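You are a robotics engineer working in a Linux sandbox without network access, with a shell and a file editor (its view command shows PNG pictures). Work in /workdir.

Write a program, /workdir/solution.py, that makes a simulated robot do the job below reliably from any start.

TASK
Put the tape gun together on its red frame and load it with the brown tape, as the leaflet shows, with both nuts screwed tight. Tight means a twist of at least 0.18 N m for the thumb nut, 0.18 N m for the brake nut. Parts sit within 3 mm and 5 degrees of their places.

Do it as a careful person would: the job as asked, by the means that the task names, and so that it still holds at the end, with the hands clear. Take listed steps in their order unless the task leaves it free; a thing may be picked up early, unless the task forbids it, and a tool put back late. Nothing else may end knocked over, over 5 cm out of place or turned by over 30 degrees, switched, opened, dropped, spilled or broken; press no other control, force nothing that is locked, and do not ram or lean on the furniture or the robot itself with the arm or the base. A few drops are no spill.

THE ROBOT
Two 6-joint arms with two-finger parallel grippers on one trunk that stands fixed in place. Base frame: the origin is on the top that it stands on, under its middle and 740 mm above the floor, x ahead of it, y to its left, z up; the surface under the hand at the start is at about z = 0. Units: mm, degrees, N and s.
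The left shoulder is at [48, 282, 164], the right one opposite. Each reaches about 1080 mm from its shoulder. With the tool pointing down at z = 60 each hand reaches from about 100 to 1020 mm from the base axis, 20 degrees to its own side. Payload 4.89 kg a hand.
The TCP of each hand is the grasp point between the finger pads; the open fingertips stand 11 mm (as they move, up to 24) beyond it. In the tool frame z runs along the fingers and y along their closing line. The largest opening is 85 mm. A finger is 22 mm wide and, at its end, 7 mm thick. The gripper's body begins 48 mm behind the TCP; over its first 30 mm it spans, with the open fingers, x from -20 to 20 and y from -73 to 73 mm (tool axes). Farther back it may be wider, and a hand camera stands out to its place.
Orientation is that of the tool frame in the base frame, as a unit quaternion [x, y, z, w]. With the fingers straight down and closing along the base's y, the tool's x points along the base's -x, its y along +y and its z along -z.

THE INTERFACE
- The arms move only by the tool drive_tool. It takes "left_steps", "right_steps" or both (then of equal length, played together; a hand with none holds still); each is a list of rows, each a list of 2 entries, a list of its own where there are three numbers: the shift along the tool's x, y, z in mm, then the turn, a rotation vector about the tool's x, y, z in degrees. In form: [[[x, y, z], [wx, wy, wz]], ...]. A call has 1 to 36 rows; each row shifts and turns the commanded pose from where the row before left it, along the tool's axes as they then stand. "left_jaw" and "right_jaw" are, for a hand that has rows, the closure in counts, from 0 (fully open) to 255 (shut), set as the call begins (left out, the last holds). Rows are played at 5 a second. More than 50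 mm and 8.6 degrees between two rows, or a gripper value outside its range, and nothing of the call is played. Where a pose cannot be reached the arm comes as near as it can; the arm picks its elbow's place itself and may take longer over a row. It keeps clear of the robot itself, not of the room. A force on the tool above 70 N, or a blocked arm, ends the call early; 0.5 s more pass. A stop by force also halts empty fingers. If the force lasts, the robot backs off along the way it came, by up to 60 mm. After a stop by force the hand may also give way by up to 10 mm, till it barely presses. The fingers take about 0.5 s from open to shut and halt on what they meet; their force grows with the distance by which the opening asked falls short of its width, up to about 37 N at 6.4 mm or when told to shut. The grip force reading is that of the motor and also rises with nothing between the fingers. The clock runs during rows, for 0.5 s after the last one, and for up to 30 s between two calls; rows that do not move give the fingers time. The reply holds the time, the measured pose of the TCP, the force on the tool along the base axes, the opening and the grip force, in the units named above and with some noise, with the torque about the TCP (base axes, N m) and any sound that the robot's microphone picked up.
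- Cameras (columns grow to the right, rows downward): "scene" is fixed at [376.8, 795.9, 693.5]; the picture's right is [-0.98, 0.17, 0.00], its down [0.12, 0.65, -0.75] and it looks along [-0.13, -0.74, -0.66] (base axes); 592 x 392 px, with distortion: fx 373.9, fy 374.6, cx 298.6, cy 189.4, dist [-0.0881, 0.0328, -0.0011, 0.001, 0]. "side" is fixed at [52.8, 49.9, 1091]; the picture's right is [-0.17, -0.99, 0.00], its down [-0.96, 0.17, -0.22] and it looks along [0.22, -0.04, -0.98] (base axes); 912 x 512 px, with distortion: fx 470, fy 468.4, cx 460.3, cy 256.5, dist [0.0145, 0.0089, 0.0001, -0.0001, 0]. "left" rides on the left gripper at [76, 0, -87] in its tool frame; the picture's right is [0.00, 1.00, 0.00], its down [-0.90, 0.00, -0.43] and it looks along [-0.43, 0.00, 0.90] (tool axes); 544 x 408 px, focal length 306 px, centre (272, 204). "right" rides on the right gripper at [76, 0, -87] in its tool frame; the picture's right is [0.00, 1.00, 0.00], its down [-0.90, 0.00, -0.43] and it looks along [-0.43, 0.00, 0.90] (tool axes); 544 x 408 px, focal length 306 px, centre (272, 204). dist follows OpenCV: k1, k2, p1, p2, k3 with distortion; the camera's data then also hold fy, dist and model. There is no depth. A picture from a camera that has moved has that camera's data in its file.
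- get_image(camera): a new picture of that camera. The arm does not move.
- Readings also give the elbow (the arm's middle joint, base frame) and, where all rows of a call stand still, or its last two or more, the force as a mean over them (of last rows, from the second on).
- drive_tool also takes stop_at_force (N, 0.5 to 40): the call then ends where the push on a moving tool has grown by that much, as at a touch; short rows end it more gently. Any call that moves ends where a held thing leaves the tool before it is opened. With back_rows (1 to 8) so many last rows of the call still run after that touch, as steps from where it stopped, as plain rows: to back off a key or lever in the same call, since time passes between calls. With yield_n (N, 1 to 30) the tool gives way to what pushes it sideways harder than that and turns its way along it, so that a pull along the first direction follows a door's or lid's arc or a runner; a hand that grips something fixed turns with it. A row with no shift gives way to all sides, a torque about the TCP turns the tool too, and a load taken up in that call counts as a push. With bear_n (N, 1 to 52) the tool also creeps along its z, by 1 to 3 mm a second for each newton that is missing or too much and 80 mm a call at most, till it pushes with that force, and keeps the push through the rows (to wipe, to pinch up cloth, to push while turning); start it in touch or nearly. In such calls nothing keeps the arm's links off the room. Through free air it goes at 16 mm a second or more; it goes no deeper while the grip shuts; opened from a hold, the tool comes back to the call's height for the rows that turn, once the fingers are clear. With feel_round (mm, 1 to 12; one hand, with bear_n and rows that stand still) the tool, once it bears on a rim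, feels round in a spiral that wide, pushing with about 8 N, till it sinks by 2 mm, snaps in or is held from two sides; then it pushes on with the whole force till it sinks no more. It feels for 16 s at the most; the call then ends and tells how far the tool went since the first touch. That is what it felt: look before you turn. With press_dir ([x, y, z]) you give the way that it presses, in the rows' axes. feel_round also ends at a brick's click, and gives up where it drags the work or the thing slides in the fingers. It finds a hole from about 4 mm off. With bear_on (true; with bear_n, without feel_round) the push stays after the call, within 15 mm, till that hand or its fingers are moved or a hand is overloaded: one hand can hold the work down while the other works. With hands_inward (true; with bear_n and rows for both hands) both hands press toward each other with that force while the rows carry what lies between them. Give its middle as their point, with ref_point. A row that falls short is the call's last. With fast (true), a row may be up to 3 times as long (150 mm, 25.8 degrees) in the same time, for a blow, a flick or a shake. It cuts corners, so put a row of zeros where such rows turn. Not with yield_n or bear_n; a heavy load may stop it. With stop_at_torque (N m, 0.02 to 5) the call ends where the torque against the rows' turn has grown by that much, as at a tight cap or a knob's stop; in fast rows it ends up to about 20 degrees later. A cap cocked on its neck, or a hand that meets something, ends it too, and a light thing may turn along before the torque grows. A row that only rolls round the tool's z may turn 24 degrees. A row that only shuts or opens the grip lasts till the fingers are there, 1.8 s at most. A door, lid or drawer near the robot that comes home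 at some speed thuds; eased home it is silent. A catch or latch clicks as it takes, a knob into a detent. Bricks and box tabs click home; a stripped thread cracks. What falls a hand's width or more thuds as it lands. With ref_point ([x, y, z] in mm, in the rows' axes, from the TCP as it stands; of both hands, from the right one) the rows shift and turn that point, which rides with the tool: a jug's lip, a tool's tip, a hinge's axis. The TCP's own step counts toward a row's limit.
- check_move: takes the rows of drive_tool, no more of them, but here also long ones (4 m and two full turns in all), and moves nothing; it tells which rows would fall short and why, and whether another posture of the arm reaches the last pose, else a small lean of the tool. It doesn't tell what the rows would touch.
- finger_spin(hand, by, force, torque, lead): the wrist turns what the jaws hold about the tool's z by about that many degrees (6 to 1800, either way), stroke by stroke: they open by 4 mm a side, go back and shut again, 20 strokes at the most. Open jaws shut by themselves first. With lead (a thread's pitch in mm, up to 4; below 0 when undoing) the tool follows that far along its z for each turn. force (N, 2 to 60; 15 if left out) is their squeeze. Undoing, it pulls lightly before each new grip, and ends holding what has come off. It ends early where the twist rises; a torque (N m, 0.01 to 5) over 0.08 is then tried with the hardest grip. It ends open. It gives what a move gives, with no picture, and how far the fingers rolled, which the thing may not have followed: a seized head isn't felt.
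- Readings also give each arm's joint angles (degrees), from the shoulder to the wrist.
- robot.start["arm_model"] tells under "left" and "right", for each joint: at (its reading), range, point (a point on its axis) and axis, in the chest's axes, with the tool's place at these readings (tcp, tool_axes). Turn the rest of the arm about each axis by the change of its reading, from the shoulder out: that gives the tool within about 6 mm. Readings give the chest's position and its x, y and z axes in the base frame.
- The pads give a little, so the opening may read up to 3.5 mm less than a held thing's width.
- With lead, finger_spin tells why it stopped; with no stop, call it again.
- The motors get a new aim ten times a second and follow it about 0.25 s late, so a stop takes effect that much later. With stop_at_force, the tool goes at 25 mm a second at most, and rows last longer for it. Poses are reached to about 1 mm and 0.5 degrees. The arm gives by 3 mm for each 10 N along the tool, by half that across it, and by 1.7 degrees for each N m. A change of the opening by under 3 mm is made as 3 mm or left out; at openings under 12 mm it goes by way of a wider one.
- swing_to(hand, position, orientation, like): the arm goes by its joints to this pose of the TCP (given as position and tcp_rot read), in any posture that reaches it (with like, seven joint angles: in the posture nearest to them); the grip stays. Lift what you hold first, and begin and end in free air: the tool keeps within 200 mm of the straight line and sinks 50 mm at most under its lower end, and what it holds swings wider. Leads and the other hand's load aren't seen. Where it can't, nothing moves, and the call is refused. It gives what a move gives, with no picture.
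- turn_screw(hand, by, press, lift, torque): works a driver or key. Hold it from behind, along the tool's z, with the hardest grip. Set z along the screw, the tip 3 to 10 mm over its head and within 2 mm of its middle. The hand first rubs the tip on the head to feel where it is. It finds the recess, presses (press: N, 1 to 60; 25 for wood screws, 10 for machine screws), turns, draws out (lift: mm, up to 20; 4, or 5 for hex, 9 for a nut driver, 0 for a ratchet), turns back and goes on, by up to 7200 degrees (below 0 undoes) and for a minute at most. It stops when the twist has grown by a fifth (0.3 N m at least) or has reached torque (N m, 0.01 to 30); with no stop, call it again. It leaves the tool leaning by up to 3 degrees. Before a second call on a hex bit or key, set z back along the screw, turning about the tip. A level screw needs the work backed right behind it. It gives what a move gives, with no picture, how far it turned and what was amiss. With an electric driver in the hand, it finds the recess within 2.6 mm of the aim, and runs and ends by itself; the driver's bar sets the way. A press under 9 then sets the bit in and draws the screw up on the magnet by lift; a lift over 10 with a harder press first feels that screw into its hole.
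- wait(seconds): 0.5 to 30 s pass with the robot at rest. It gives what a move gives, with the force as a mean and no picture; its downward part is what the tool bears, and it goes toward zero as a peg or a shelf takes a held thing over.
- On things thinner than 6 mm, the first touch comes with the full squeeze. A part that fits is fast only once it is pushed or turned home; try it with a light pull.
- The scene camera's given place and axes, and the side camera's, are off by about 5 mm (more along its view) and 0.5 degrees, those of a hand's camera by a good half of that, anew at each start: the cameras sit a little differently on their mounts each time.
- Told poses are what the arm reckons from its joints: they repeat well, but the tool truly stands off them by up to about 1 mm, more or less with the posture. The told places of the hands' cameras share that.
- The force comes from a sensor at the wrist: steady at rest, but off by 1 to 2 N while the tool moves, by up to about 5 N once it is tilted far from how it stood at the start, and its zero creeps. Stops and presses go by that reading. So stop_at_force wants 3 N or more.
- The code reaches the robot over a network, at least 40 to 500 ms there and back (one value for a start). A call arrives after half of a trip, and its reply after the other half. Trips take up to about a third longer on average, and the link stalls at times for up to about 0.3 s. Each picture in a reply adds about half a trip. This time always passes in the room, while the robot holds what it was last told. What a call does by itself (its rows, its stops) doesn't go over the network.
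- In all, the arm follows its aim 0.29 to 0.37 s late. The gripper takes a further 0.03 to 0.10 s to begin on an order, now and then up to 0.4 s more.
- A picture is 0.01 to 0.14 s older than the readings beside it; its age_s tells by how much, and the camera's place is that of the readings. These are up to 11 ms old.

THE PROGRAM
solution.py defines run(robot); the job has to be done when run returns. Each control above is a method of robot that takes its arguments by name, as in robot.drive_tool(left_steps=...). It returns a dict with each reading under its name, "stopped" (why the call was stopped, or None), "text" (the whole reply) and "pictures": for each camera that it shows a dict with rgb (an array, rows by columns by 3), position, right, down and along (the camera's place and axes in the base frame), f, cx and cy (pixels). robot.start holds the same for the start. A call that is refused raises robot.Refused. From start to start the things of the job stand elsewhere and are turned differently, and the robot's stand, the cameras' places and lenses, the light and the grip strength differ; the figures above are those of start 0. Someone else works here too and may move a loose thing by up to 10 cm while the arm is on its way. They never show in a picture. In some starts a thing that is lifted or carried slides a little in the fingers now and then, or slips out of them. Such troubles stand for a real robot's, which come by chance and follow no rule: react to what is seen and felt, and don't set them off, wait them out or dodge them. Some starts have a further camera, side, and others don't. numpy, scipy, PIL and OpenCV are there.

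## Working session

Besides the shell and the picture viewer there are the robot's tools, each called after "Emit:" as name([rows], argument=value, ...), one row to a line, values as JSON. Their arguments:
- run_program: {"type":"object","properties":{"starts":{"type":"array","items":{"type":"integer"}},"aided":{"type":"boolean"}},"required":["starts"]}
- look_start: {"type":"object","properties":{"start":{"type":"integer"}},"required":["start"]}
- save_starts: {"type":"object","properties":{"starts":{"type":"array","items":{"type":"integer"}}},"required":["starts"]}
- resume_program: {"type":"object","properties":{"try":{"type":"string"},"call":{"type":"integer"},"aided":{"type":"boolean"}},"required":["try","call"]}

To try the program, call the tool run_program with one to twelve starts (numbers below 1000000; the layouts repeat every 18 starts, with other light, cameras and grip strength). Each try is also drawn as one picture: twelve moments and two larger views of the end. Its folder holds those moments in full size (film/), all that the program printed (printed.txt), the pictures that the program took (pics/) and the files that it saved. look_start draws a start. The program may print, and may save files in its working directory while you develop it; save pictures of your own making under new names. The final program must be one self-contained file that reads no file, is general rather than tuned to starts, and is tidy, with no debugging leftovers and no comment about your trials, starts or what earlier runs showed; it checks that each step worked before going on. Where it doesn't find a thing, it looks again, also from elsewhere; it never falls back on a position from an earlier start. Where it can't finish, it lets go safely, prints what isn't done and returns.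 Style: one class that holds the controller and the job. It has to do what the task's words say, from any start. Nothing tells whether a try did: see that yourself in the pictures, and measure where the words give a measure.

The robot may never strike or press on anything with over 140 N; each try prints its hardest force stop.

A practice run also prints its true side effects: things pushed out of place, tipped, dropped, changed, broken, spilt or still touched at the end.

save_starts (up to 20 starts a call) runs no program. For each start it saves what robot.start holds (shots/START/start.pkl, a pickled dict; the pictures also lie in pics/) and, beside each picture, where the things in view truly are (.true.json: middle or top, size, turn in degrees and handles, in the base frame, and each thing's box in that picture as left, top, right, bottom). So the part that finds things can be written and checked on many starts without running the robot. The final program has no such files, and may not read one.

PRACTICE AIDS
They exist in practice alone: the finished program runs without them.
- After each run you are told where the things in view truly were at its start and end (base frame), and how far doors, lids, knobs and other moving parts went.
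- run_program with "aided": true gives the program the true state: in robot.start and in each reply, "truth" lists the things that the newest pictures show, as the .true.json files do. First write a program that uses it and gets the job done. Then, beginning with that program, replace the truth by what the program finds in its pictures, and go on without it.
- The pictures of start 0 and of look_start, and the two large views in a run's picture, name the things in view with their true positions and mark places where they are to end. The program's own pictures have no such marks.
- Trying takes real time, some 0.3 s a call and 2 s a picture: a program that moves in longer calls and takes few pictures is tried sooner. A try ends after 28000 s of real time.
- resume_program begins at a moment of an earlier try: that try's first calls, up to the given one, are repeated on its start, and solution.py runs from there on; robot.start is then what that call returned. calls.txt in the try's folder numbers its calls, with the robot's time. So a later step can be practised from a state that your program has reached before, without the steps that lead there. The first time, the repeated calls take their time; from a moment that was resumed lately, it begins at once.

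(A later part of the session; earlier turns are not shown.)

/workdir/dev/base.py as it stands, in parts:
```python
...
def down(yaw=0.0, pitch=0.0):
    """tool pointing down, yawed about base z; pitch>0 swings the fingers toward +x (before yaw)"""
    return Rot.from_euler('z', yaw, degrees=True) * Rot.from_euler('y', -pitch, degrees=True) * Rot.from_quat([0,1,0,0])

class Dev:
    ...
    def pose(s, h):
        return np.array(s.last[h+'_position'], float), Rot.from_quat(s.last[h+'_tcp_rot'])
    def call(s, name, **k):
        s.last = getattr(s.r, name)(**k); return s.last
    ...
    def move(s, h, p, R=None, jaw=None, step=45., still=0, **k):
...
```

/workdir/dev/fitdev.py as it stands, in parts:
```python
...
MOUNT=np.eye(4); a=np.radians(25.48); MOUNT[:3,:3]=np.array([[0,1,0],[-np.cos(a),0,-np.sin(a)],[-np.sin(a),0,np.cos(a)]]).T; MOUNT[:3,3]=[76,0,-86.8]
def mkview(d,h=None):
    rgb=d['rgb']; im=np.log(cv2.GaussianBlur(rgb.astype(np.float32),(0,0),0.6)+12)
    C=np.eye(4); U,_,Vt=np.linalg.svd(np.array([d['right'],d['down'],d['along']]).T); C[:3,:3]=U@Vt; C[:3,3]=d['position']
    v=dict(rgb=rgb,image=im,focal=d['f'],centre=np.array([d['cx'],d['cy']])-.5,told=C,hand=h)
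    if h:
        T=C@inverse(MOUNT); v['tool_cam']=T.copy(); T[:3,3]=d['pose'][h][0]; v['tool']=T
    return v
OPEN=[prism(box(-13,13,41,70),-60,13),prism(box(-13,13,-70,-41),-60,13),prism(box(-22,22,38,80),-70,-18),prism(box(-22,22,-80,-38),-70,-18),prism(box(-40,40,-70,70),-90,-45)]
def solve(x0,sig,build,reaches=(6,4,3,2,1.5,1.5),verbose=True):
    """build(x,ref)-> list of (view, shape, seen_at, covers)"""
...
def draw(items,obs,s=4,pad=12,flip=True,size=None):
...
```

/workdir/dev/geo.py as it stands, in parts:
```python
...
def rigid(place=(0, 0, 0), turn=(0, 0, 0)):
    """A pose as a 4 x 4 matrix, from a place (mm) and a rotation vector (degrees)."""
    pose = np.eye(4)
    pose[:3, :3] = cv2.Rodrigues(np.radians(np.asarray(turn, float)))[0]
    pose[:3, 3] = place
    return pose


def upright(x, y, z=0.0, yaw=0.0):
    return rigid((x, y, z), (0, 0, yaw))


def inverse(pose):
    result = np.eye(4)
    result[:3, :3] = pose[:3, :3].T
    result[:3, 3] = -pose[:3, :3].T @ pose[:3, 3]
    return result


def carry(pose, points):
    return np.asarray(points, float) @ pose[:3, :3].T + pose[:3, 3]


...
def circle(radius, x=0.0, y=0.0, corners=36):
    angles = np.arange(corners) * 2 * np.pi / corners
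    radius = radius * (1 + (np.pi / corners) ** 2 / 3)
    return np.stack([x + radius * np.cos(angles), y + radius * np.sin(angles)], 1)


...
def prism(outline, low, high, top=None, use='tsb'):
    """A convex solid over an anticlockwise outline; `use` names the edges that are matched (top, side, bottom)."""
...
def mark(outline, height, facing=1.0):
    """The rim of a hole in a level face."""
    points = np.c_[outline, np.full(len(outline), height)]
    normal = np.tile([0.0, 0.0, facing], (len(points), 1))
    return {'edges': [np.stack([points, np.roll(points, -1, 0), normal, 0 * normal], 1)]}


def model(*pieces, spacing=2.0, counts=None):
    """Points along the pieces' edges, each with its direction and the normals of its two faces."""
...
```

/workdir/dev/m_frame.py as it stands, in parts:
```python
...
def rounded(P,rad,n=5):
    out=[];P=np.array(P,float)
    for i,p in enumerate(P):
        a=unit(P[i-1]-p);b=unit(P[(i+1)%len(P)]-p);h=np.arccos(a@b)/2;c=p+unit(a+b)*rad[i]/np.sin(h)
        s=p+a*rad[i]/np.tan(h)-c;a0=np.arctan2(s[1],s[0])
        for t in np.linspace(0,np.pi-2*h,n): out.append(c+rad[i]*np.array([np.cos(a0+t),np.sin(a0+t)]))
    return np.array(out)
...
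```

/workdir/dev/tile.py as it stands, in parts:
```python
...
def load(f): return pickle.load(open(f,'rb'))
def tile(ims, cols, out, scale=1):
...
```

View /workdir/pics/a.png

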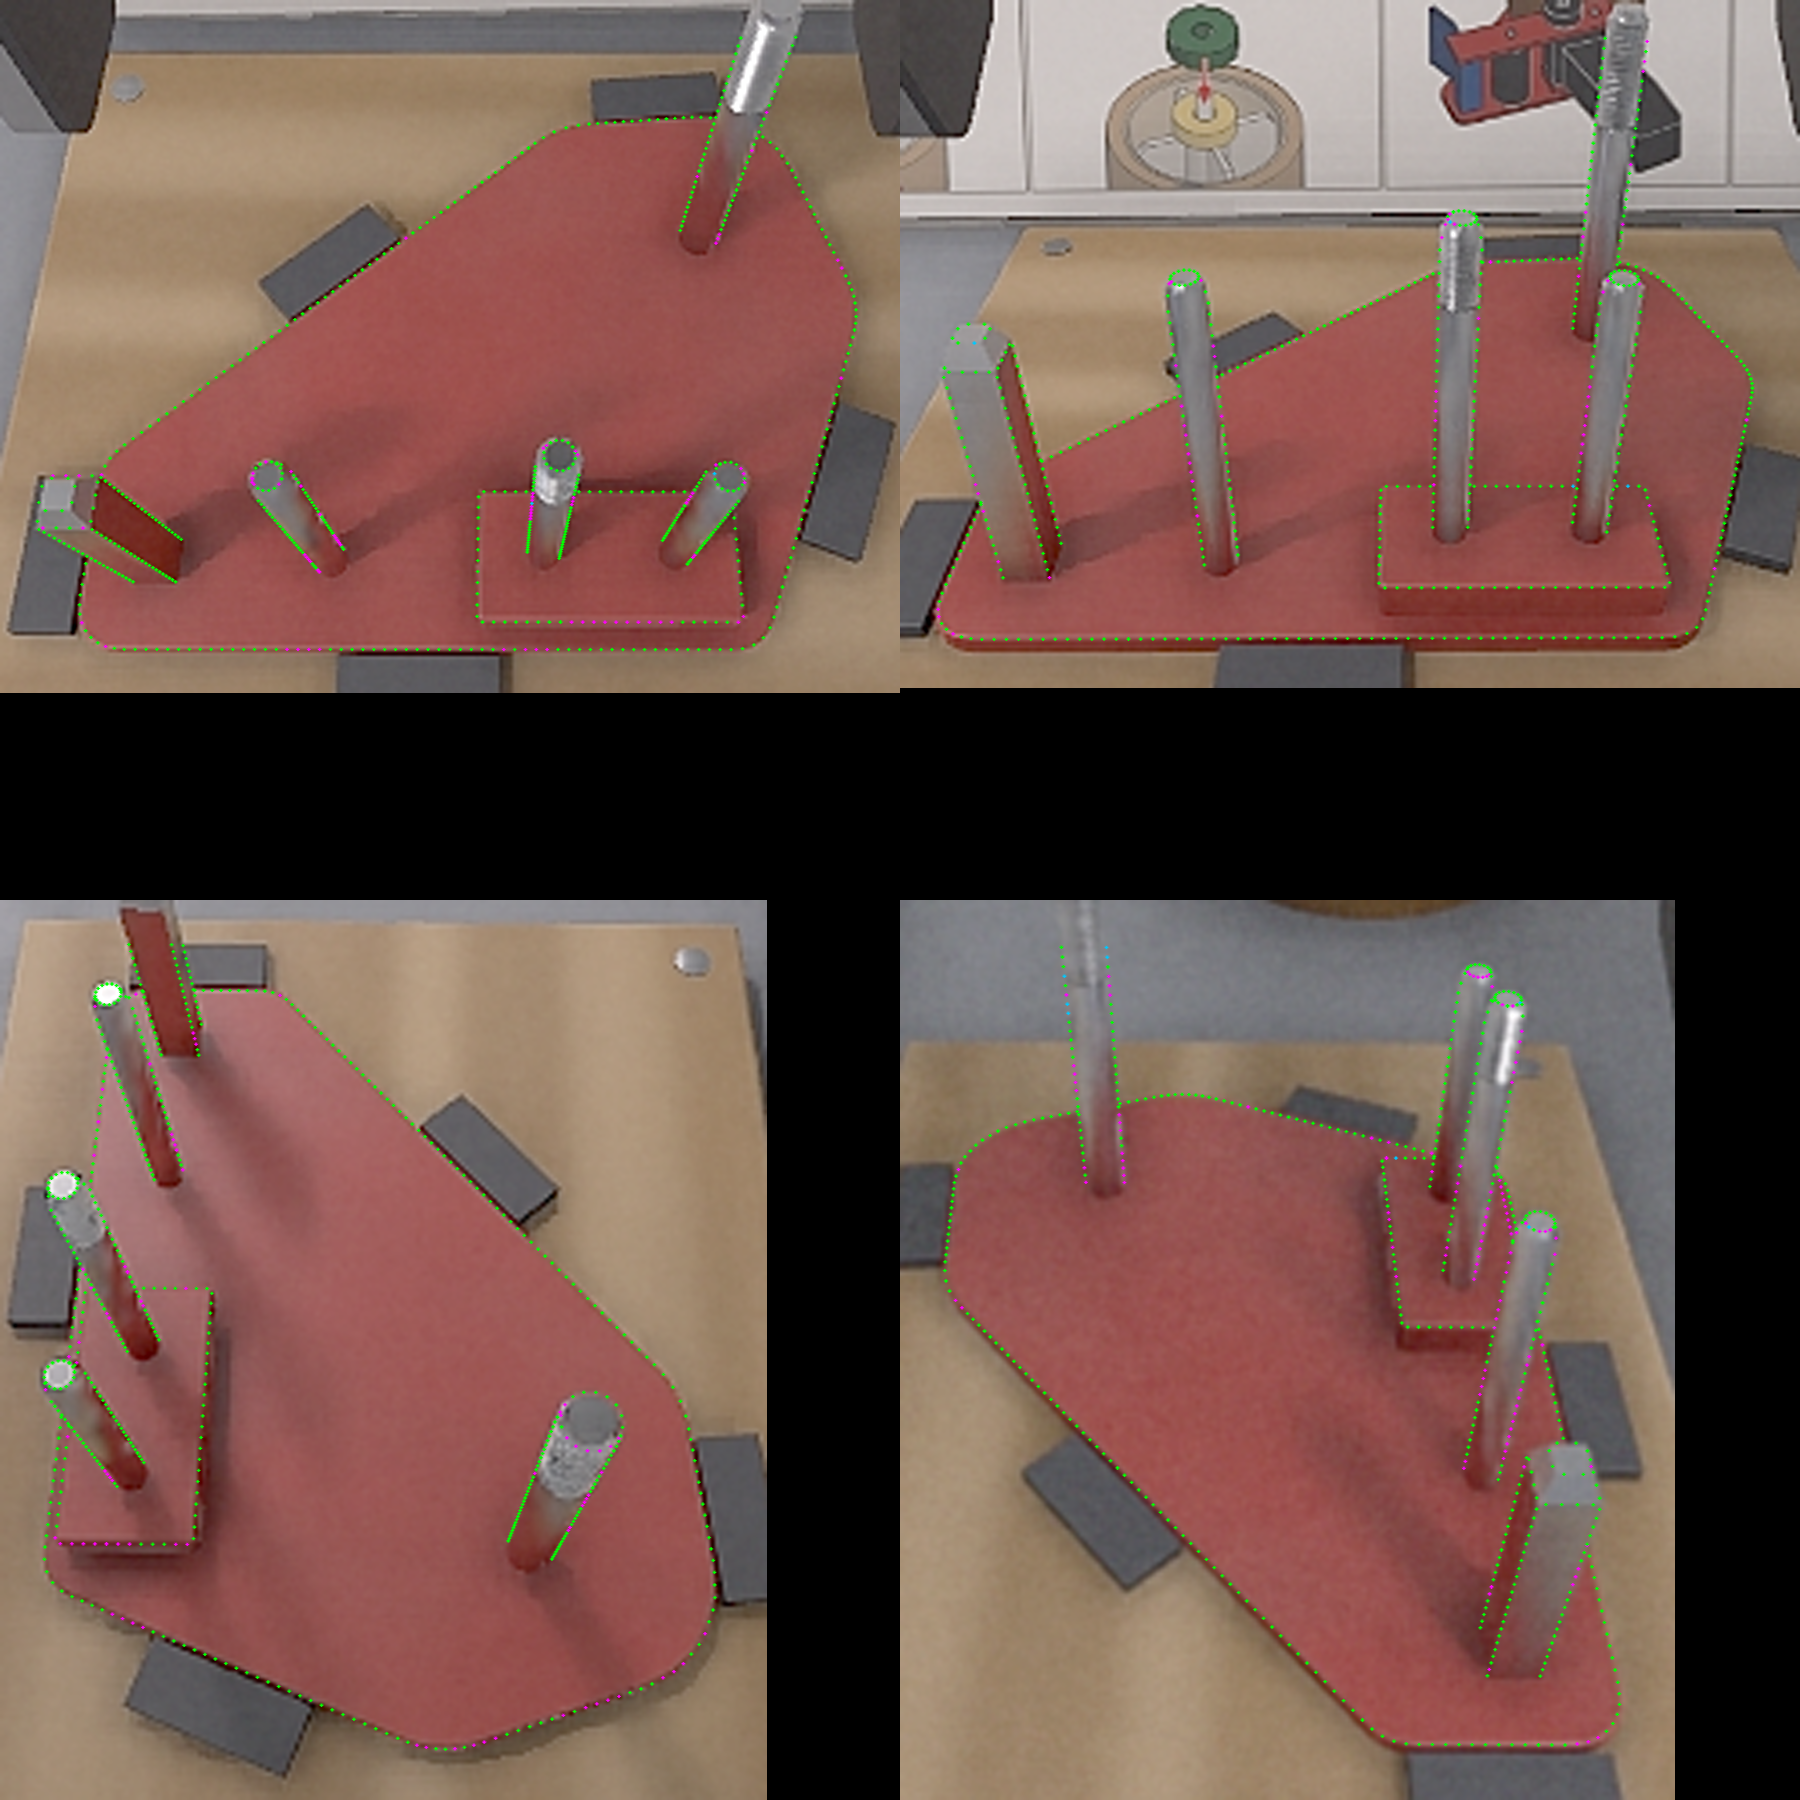

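```bash
cd /workdir/dev; cat > m_frame2.py <<'EOF'
from m_frame import *
G=dict(x0=-87,y0=-16,x1=41,x2=69,y2=54,x3=53,y3=103.8,x4=5,y4=99.8,y5=20,r0=8.5,r1=8,r2=18.5,r3=19.5,r4=18.5,r5=8.5,zp=16,
  bx0=-12,bx1=36,by0=-12,by1=12,bz=24,ch=4,rt=2,pst=2.4,cht=1.2)
def shape2(g,counts=None):
    P=rounded([(g['x0'],g['y0']),(g['x1'],g['y0']),(g['x2'],g['y2']),(g['x3'],g['y3']),(g['x4'],g['y4']),(g['x0'],g['y5'])],[g['r%d'%i] for i in range(6)])
    pcs=[prism(P,12,g['zp'],use='t'),prism(box(g['bx0'],g['bx1'],g['by0'],g['by1']),16,g['bz'],use='t')]
    s=4;u,v=-73,0;t=g['pst']
    pcs+=[prism(box(u-s,u+s,v-s,v+s),16,66-g['ch'],use='ts'),prism(box(u-s,u+s,v-s,v+s),66-g['ch'],66,box(u-t,u+t,v-t,v+t),use='t')]
    for u,v,z,r,rt,ch in ((-40,0,76,3,g['rt'],g['ch']),(0,0,86,3,3-g['cht'],g['cht']),(24,0,76,3,g['rt'],g['ch']),(35,70,92,4,4-g['cht'],g['cht'])):
        pcs+=[prism(circle(r,u,v,16),16,z-ch,use='s'),prism(circle(r,u,v,16),z-ch,z,circle(rt,u,v,16),use='ts')]
    return model(*pcs,counts=counts)
if __name__=='__main__':
  V=[mkview(load(f'/workdir/runs/005_start0/snap_cal_{h}{k}.pkl'),h) for h in ('left','right') for k in range(12)]
  sh0=shape2(G)
  def mk(keys,tool='tool'):
        def build(x,ref):
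            g=dict(G); g.update(zip(keys,x[22:]))
            sh=shape2(g,ref[0][1]['counts'] if ref else None) if keys else sh0
            out=[]
            for v in V:
                y=x[:11] if v['hand']=='left' else x[11:22]
                M=MOUNT@rigid(y[:3],y[3:6]); F=upright(381-43.3+y[6],2-9+y[7],y[8],-90+y[9])
                out.append((v,sh,inverse(v[tool]@M)@F,[(OPEN,inverse(M))]))
            return out
        return build
  sg=[3,3,3,.4,.4,.4,2,2,1,1,1]*2
  for tool in ('tool_cam','tool'):
    x,s,it,ob=solve(np.zeros(22),sg,mk([],tool),(8,6,4,3,2,1.5))
    print(tool,x[:11],x[11:])
    for v,sh,T,cov in it:
        y,s,_,_=solve(np.zeros(6),[3]*6,lambda y,ref:[(v,sh,T@rigid((0,20,60))@rigid(y[:3],y[3:])@rigid((0,-20,-60)),cov)],(2,1.5,1.5),verbose=False)
        print('  ',v['hand'],y)
  keys=list(G)
  x,s,it,ob=solve(np.r_[x,[G[k] for k in keys]],sg+[2]*len(keys),mk(keys),(2,2,1.5,1.5))
  print(x[:11],x[11:22]);print({k:(round(float(a),2),round(float(b),2)) for k,a,b in zip(keys,x[22:],s[22:])})
EOF
time python3 m_frame2.py
```

```text
n 15491 inl 0.8 mad 0.278
tool_cam [-2.42  1.55  3.66  0.08 -0.3  -0.18  1.12 -1.33 -0.43  0.03  0.  ] [-0.66 -0.14 -3.49 -0.1  -0.03 -0.38 -0.67 -0.57 -0.89  0.22  0.  ]
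   left [-0.02  0.07 -0.03 -0.01  0.02  0.01]
   left [-0.07 -0.14 -0.02  0.07  0.06  0.01]
   left [-0.01 -0.03  0.01 -0.05  0.02  0.  ]
   left [ 0.17 -0.12  0.19 -0.08 -0.03 -0.01]
   left [-0.15  0.14  0.05 -0.03  0.07 -0.  ]
   left [-0.    0.05  0.19 -0.01  0.04  0.02]
   left [ 0.1  -0.11 -0.03  0.08  0.02 -0.01]
   left [ 0.11 -0.2  -0.05  0.01  0.23 -0.02]
   left [ 0.09  0.14  0.63  0.14  0.23 -0.08]
   left [ 0.13  0.02  0.27  0.05  0.21 -0.13]
   left [-0.09  0.01 -0.14 -0.14  0.03  0.09]
   left [ 0.15  0.16  0.43 -0.31  0.18  0.02]
   right [ 0.06 -0.13 -0.1   0.02  0.02 -0.05]
   right [-0.18 -0.28 -0.07  0.18 -0.16  0.  ]
   right [-0.04 -0.02 -0.16 -0.02  0.01  0.02]
   right [ 0.06 -0.27  0.35  0.01 -0.1   0.05]
   right [-0.14 -0.07  0.05  0.05 -0.04 -0.04]
   right [-0.24  0.07 -0.16  0.09 -0.06  0.06]
   right [-0.05 -0.3  -0.16  0.31 -0.04  0.04]
   right [-0.07  0.02 -0.21  0.21 -0.01 -0.07]
   right [-0.02  0.02  0.3   0.15  0.23 -0.16]
   right [-0.13  0.09  0.66 -0.16  0.21 -0.13]
   right [ 0.09 -0.01 -0.08  0.1  -0.04 -0.01]
   right [ 0.12  0.16  0.07 -0.21  0.29  0.04]
n 15519 inl 0.801 mad 0.266
tool [-2.07  1.24  3.55  0.05 -0.37 -0.14  0.23 -0.89 -0.35 -0.05  0.  ] [-0.29 -0.32 -3.59 -0.08 -0.1  -0.24 -0.02 -1.27 -0.53  0.07  0.  ]
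   left [ 0.02  0.1  -0.28  0.03 -0.03  0.02]
   left [ 0.08 -0.03 -0.12  0.11 -0.02  0.05]
   left [ 0.06 -0.06  0.03 -0.02 -0.02  0.02]
   left [ 0.18 -0.    0.17 -0.03 -0.04  0.01]
   left [-0.21 -0.05 -0.01  0.02  0.09  0.01]
   left [-0.07 -0.01  0.1   0.06  0.01  0.05]
   left [-0.08 -0.06 -0.22  0.07 -0.05  0.02]
   left [ 0.06 -0.04  0.16 -0.    0.17 -0.  ]
   left [ 0.11 -0.06  0.37  0.09  0.21 -0.06]
   left [ 0.17  0.02 -0.03  0.05  0.19 -0.13]
   left [-0.07 -0.11  0.05 -0.    0.05  0.07]
   left [ 0.03  0.18  0.07 -0.28  0.14  0.04]
   right [-0.07 -0.02 -0.09 -0.01  0.01 -0.05]
   right [-0.11 -0.2  -0.19  0.31 -0.23 -0.01]
   right [-0.16 -0.02  0.   -0.05  0.01  0.02]
   right [-0.04 -0.1   0.26 -0.   -0.13  0.03]
   right [-0.01 -0.04 -0.08  0.06 -0.08 -0.05]
   right [-0.    0.02 -0.18  0.11 -0.12  0.06]
   right [-0.13 -0.01 -0.16  0.27 -0.05  0.03]
   right [ 0.15  0.05 -0.34  0.19  0.01 -0.08]
   right [ 0.16 -0.11  0.28  0.14  0.26 -0.17]
   right [-0.26 -0.11  0.48 -0.14  0.23 -0.13]
   right [ 0.21 -0.03 -0.11  0.07  0.03 -0.01]
   right [ 0.12  0.15  0.02 -0.23  0.29  0.03]
n 15578 inl 0.829 mad 0.235
[-2.08  1.31  3.68  0.07 -0.36 -0.1   0.24 -0.88  0.06 -0.08  0.  ] [-0.28 -0.25 -3.51 -0.06 -0.1  -0.2   0.02 -1.29 -0.05  0.04  0.  ]
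{'x0': (-86.97, 0.03), 'y0': (-15.9, 0.02), 'x1': (40.92, 0.05), 'x2': (68.85, 0.06), 'y2': (53.85, 0.13), 'x3': (52.94, 0.12), 'y3': (103.84, 0.12), 'x4': (5.06, 0.12), 'y4': (99.85, 0.09), 'y5': (19.93, 0.05), 'r0': (8.76, 0.15), 'r1': (7.77, 0.36), 'r2': (18.57, 1.0), 'r3': (19.72, 0.31), 'r4': (18.8, 1.26), 'r5': (8.45, 0.71), 'zp': (15.54, 0.05), 'bx0': (-12.08, 0.03), 'bx1': (35.77, 0.04), 'by0': (-12.13, 0.03), 'by1': (11.57, 0.03), 'bz': (23.48, 0.06), 'ch': (4.39, 0.09), 'rt': (2.08, 0.02), 'pst': (2.42, 0.03), 'cht': (0.97, 0.02)}
real	0m4.346s
user	0m6.281s
sys	0m0.064s
```

```bash
cd /workdir/dev; cat > t_gamma.py <<'EOF'
from m_frame2 import *
V=[mkview(load(f'/workdir/runs/005_start0/snap_cal_{h}{k}.pkl'),h) for h in ('left','right') for k in range(12)]
def build(x,ref):
    g=dict(G); g.update(zip(keys,x[22:])); sh=shape2(g,ref[0][1]['counts'] if ref else None); out=[]
    for v in V:
        y=x[:11] if v['hand']=='left' else x[11:22]
        M=MOUNT@rigid(y[:3],y[3:6]); F=upright(381-43.3+y[6],2-9+y[7],y[8],-90+y[9])
        out.append((v,sh,inverse(v['tool']@M)@F,[(OPEN,inverse(M))]))
    return out
keys=['zp','bz','bx0','bx1','by0','by1','x0','y0']
for name,f in (('log',lambda a:np.log(a+12)),('raw',lambda a:a/80),('lin',lambda a:(a/90)**2/2),('gray',lambda a:a.mean(2)/46)):
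    for v in V: v['image']=f(cv2.GaussianBlur(v['rgb'].astype(np.float32),(0,0),0.6))
    x,s,it,ob=solve(np.r_[np.zeros(22),[G[k] for k in keys]],[3,3,3,.4,.4,.4,2,2,1,1,1]*2+[1]*len(keys),build,(8,6,4,3,2,1.5))
    print(name,x[:10],x[11:21],x[22:])
EOF
python3 t_gamma.py
cat > m_parts.py <<'EOF'
from m_frame import *
MC={'left':MOUNT@rigid([-2.08,1.31,3.68],[.07,-.36,-.1]),'right':MOUNT@rigid([-.28,-.25,-3.51],[-.06,-.1,-.2])}
def views(n,ks,h):
    V=[mkview(load(f'/workdir/runs/004_start0/snap_{n}_{k}.pkl'),h) for k in ks]
    for v in V: v['image']=cv2.GaussianBlur(v['rgb'].astype(np.float32),(0,0),0.6)/50
    return V
def fit(V,pose,G,fn,fixed=()):
    keys=[k for k in G if k not in fixed]; n=len(V)
    def mk(keys):
        def build(x,ref):
            g=dict(G); g.update(zip(keys,x[3+3*n:])); sh=model(*fn(g),counts=ref[0][1]['counts'] if ref else None,spacing=1.5)
            F=upright(pose[0]+x[0],pose[1]+x[1],0,pose[2]+x[2])
            return [(v,sh,inverse(rigid(x[3+3*k:6+3*k])@v['tool']@MC[v['hand']])@F,[(OPEN,inverse(MC[v['hand']]))]) for k,v in enumerate(V)]
        return build
    sg=[2,2,2]+[.3]*(3*n)
    x,s,it,ob=solve(np.zeros(3+3*n),sg,mk([]),(5,4,3,2))
    x,s,it,ob=solve(np.r_[x,[G[k] for k in keys]],sg+[2]*len(keys),mk(keys),(3,3,2,2,1.5,1.5))
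    print(x[:3],{k:(round(float(a),2),round(float(b),2)) for k,a,b in zip(keys,x[3+3*n:],s[3+3*n:])})
    return draw(it,ob,size=440,pad=8)
def at(c,off,yaw): return (*carry(upright(*c,0,yaw),[*off,0])[:2],yaw)
def flap(g):
    s,t=g['s'],g['t']
    return [prism(box(-s,s,-s,s),0,g['h']),mark(box(-g['i'],g['i'],-g['i'],g['i']),g['h']),
      prism(box(-t,t,s,g['k']),g['lo'],g['hi'],use='tb'),prism([(-t,g['k']),(t,g['k']),(g['ex'],g['ey']),(g['fx'],g['fy'])],g['lo'],g['hi'])]
def star(r,d,n=12):
    a=np.arange(n)*2*np.pi/n; return np.c_[np.cos(a),np.sin(a)]*r
def grip(g):
    H=[(g['ax'],-12),(g['bx'],g['by']),(g['cx'],g['cy']),(g['dx'],g['dy']),(g['ex'],g['ey']),(g['fx'],-12)]
    return [prism(box(g['x0'],g['x1'],-g['w'],g['w']),0,g['h']),mark(circle(g['r'],0,0,16),g['h']),mark(circle(g['r'],24,0,16),g['h']),
       prism(H,g['lo'],g['hi'],use='t')]
def hub(g):
    t,r,c=g['t'],g['r'],g['c'];p=[prism(circle(g['R'],corners=48),0,g['f'],use='t'),prism(circle(g['b']),g['f'],g['h'],use='ts'),mark(circle(g['i'],corners=24),g['h'])]
    for a,b in ((box(-r,r,-t,t),box(-r+c,r-c,-t,t)),(box(-t,t,-r,r),box(-t,t,-r+c,r-c))):
        p+=[prism(a,g['f'],g['hr']-g['cz'],use='s'),prism(a,g['hr']-g['cz'],g['hr'],b,use='ts')]
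    return p
if __name__=='__main__':
  D=[]
  print('flap');D+=fit(views('flap',(0,1,2,3),'left'),at((187,236),(1,-21.8),-56),dict(s=8.2,i=4.4,h=51,t=1.5,k=31,lo=2,hi=50,ex=-6.8,ey=52.5,fx=-9.7,fy=51.5),flap)
  print('roller');D+=fit(views('roller',range(4),'left'),(285,187,0),dict(r=14,h=51,i=4.5),lambda g:[prism(circle(g['r']),0,g['h'],use='ts'),mark(circle(g['i'],corners=24),g['h'])])
  print('grip');D+=fit(views('grip',range(4),'left'),at((438,417),(-20.5,54),-104),dict(x0=-11,x1=35,w=12,h=44,r=3.6,lo=6,hi=38,ax=-4,bx=14,by=-103,cx=16,cy=-120,dx=50,dy=-115,ex=44,ey=-70,fx=30),grip)
  print('hub');D+=fit(views('hub',range(4),'left'),(207,96,-15),dict(R=42,f=3,b=11.5,h=52,i=6,t=1.8,r=38,c=3,cz=5,hr=51),hub)
  tile(D,4,'/workdir/pics/a.png');D=[]
  print('bar');D+=fit(views('bar',range(4),'left'),at((416,241),(23,0),-71),dict(x0=-85,x1=38,w=14,h=16,r=3.5,a=-40,b=24),lambda g:[prism(box(g['x0'],g['x1'],-g['w'],g['w']),12,g['h'],use='t')]+[mark(circle(g['r'],u,0,16),g['h']) for u in (g['a'],0,g['b'])])
  print('tape');D+=fit(views('parceltape',range(3),'right'),(340,-230,0),dict(r=49,h=48,i=38,m=41),lambda g:[prism(circle(g['r'],corners=72),0,g['h'],use='ts'),mark(circle(g['i'],corners=72),g['h']),mark(circle(g['m'],corners=72),g['h'])])
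  print('disc');D+=fit(views('brakedisc',range(2),'right'),(228,-349,0),dict(r=16,h=10,i=5.5),lambda g:[prism(circle(g['r']),0,g['h'],use='ts'),mark(circle(g['i'],corners=24),g['h'])])
  print('thumb');D+=fit(views('thumbnut',range(3),'right'),(225,-199,-59),dict(r=14,h=16,i=3.5),lambda g:[prism(star(g['r'],0),0,g['h'],use='ts'),mark(circle(g['i'],corners=24),g['h'])])
  print('brake');D+=fit(views('brakenut',range(3),'right'),(323,-376,48),dict(r=18,h=16,i=4.5),lambda g:[prism(star(g['r'],0),0,g['h'],use='ts'),mark(circle(g['i'],corners=24),g['h'])])
  tile(D,4,'/workdir/pics/b.png')
EOF
python3 m_parts.py
```

```text
n 15484 inl 0.823 mad 0.24
log [-2.07  1.33  3.61  0.07 -0.37 -0.13  0.24 -0.9   0.08 -0.04] [-0.31 -0.22 -3.57 -0.05 -0.09 -0.24  0.01 -1.3  -0.04  0.11] [ 15.49  23.47 -12.07  35.79 -12.14  11.58 -86.96 -15.9 ]
n 15479 inl 0.839 mad 0.203
raw [-2.03  1.37  3.48  0.08 -0.38 -0.13  0.23 -0.88  0.06 -0.04] [-0.23 -0.19 -3.75 -0.05 -0.11 -0.2  -0.   -1.27  0.02  0.07] [ 15.59  23.5  -12.03  35.75 -12.16  11.54 -86.96 -15.95]
n 15471 inl 0.808 mad 0.215
lin [-2.    1.5   3.24  0.11 -0.38 -0.14  0.19 -0.86  0.11 -0.02] [-0.15 -0.09 -4.06 -0.03 -0.13 -0.16 -0.06 -1.21  0.09  0.03] [ 15.59  23.47 -11.97  35.71 -12.17  11.49 -86.97 -15.99]
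n 15477 inl 0.799 mad 0.22
gray [-2.05  1.39  3.49  0.09 -0.37 -0.14  0.22 -0.88  0.05 -0.04] [-0.27 -0.16 -3.8  -0.05 -0.1  -0.15 -0.02 -1.22  0.01  0.01] [ 15.6   23.5  -12.02  35.77 -12.14  11.54 -86.95 -15.94]
flap
n 1339 inl 0.762 mad 0.25
n 1363 inl 0.886 mad 0.139
[-0.01 -0.11  0.74] {'s': (8.06, 0.02), 'i': (4.42, 0.03), 'h': (51.11, 0.19), 't': (1.54, 0.03), 'k': (29.93, 0.14), 'lo': (0.52, 0.31), 'hi': (50.93, 0.2), 'ex': (-6.1, 0.13), 'ey': (52.23, 0.18), 'fx': (-8.99, 0.07), 'fy': (50.94, 0.11)}
roller
n 588 inl 0.85 mad 0.096
n 588 inl 0.954 mad 0.068
[-0.19 -0.37 -1.84] {'r': (13.95, 0.03), 'h': (51.02, 0.31), 'i': (5.02, 0.04)}
grip
n 1395 inl 0.538 mad 0.47
n 1460 inl 0.74 mad 0.177
[-0.11 -0.68  0.32] {'x0': (-10.74, 0.09), 'x1': (34.69, 0.09), 'w': (11.95, 0.03), 'h': (43.86, 0.14), 'r': (3.72, 0.05), 'lo': (6.0, 2.0), 'hi': (37.31, 0.15), 'ax': (-5.04, 0.12), 'bx': (14.87, 0.21), 'by': (-104.61, 0.53), 'cx': (13.29, 0.29), 'cy': (-119.84, 0.15), 'dx': (50.84, 0.22), 'dy': (-114.18, 0.17), 'ex': (45.43, 0.23), 'ey': (-70.63, 0.89), 'fx': (30.22, 0.13)}
hub
n 1964 inl 0.739 mad 0.266
n 1950 inl 0.934 mad 0.101
[ 0.35  0.22 -0.47] {'R': (42.02, 0.07), 'f': (3.01, 0.37), 'b': (11.02, 0.03), 'h': (52.16, 0.3), 'i': (6.5, 0.04), 't': (1.94, 0.01), 'r': (37.36, 0.07), 'c': (4.25, 0.07), 'cz': (6.95, 0.2), 'hr': (50.89, 0.29)}
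bar
n 1000 inl 0.959 mad 0.091
n 1000 inl 0.966 mad 0.078
[ 0.25 -0.93  0.12] {'x0': (-84.97, 0.2), 'x1': (38.02, 0.12), 'w': (14.01, 0.03), 'h': (15.97, 0.41), 'r': (3.6, 0.03), 'a': (-40.05, 0.14), 'b': (24.03, 0.12)}
tape
n 1600 inl 0.944 mad 0.158
n 1600 inl 0.948 mad 0.12
[-0.39 -0.23 -0.16] {'r': (48.94, 0.12), 'h': (48.03, 0.45), 'i': (38.04, 0.1), 'm': (41.08, 0.11)}
disc
n 206 inl 0.888 mad 0.1
n 206 inl 0.903 mad 0.076
[-0.12 -0.17  0.52] {'r': (16.07, 0.12), 'h': (9.81, 1.29), 'i': (5.63, 0.08)}
thumb
n 296 inl 0.723 mad 0.372
n 296 inl 0.672 mad 0.337
[-0.52 -0.16 -1.6 ] {'r': (14.13, 0.06), 'h': (15.96, 0.48), 'i': (3.58, 0.05)}
brake
n 332 inl 0.611 mad 0.48
n 332 inl 0.633 mad 0.443
[0.05 0.48 4.75] {'r': (17.92, 0.06), 'h': (15.98, 0.48), 'i': (4.56, 0.05)}
```

View /workdir/pics/a.png

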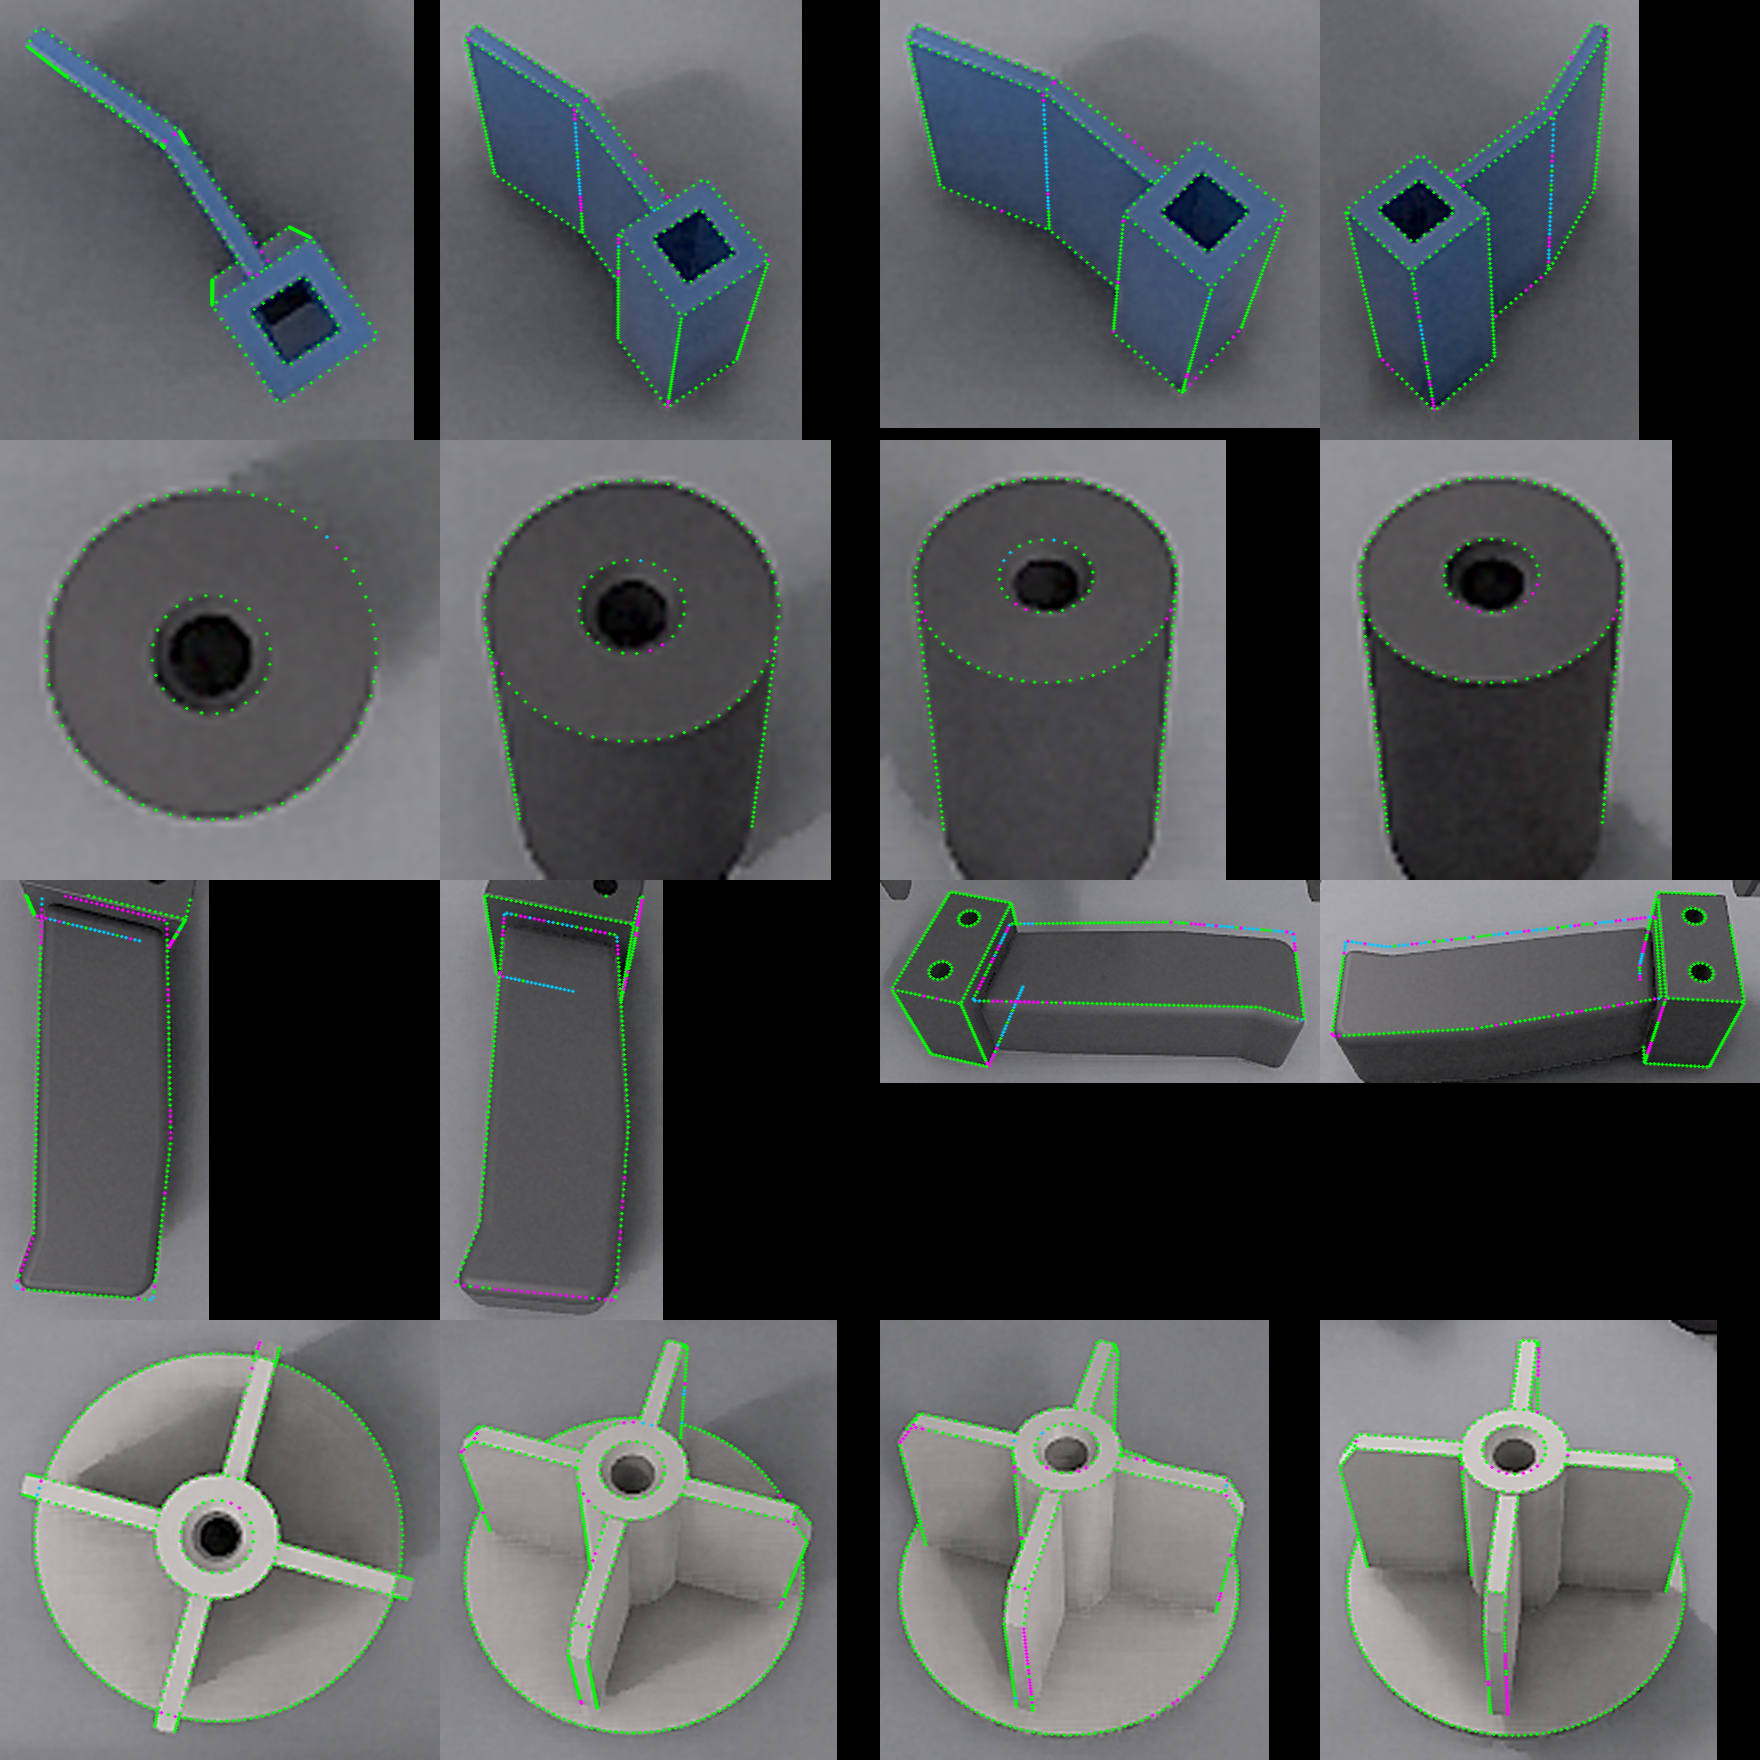

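View /workdir/pics/b.png

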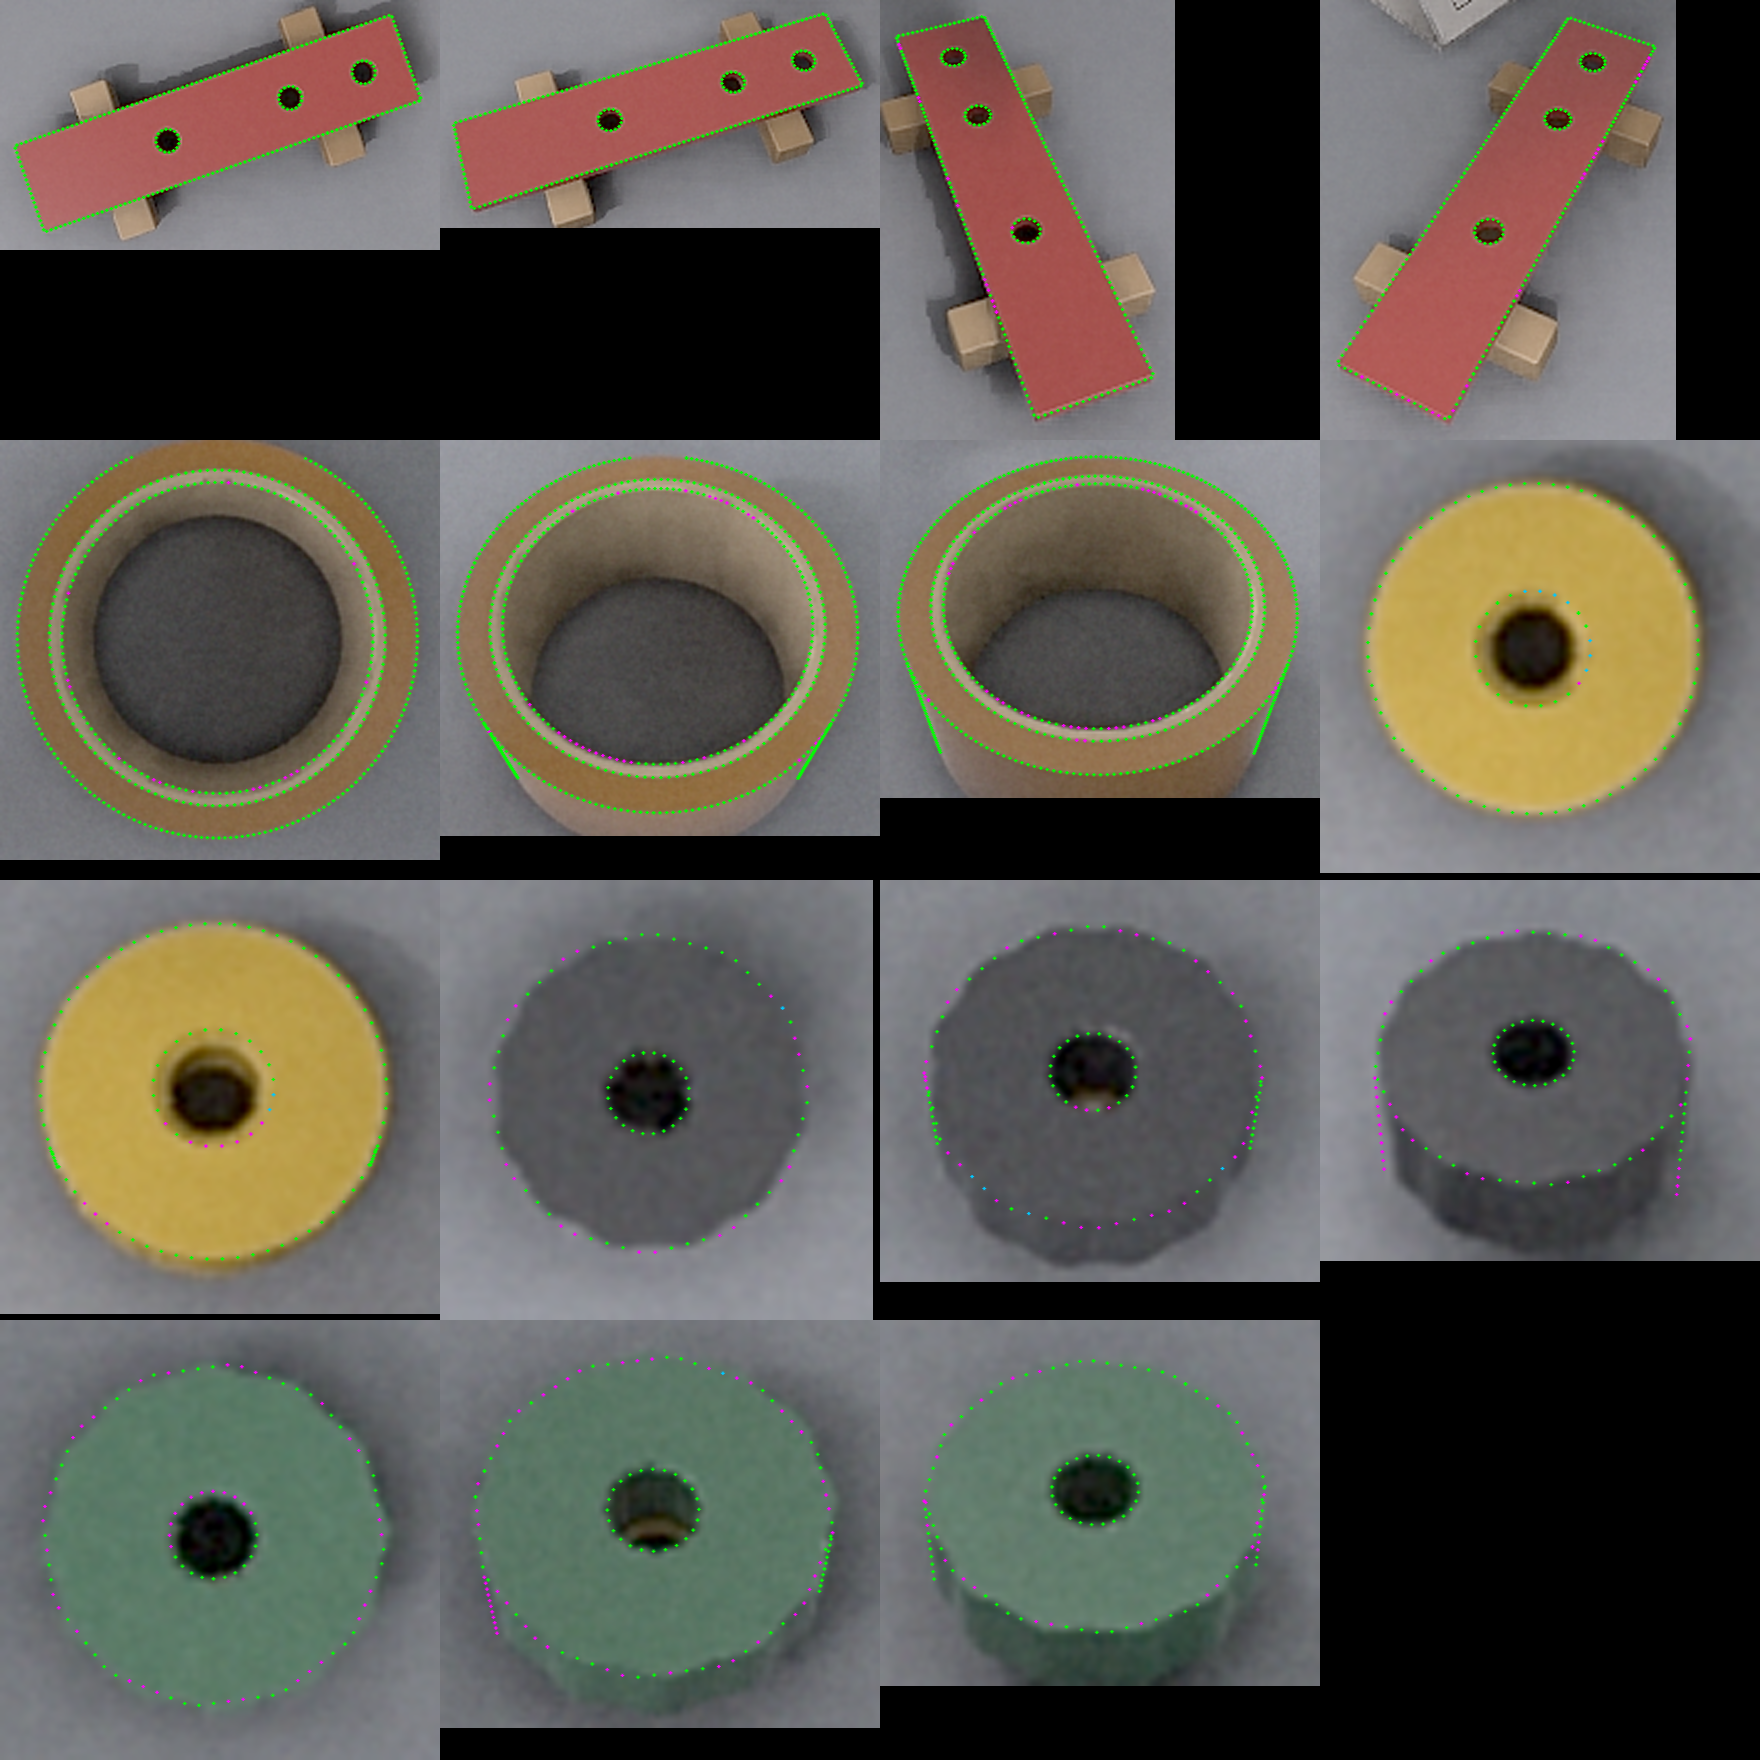

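```bash
cd /workdir; cat > dev/e4.py <<'EOF'
def run(robot):
    np.set_printoptions(precision=2,suppress=True,linewidth=150)
    d=Dev(robot)
    def snap(h,name):
        d.call('wait',seconds=0.5); d.snap(h,name)
    d.move('right',[350,-300,330]); d.move('left',[350,100,300],down(90))
    # right camera looks level at the left gripper
    R=down(90,64.5); al=R.apply([-0.43,0,0.903]); c=np.array([350,100,350])-al*300
    d.move('right',c-R.apply([76,0,-87]),R)
    for j in (0,64,128,160,192,224,255):
        r=d.call('drive_tool',left_steps=[[[0,0,0],[0,0,0]]]*3,left_jaw=j); print(j,r['left_grip_width'],r['left_finger_force'],r['time'])
        snap('right',f'g{j}'); d.snap('left',f'own{j}')
    d.move('left',[350,100,300],down(0),jaw=0); snap('right','side0')
    d.move('left',[350,100,300],down(0),jaw=170); snap('right','side170')
    d.move('right',[350,-300,330],down()); d.move('right',[450,-400,330],down())
    for k,(p,yaw,pitch) in enumerate((([300,100,300],-150,30),([300,200,400],-140,64),([200,150,300],-130,0))):
        d.move('left',p,down(-90)); d.move('left',p,down(yaw,pitch),jaw=0); snap('left',f'mast{k}'); d.move('left',p,down(-90))
    d.move('left',[350,200,300],down())
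    d.move('right',[450,-350,300],down(-45,10)); snap('right','corner')
EOF
cat dev/base.py dev/e4.py > solution.py
```

```text
(no output)
```

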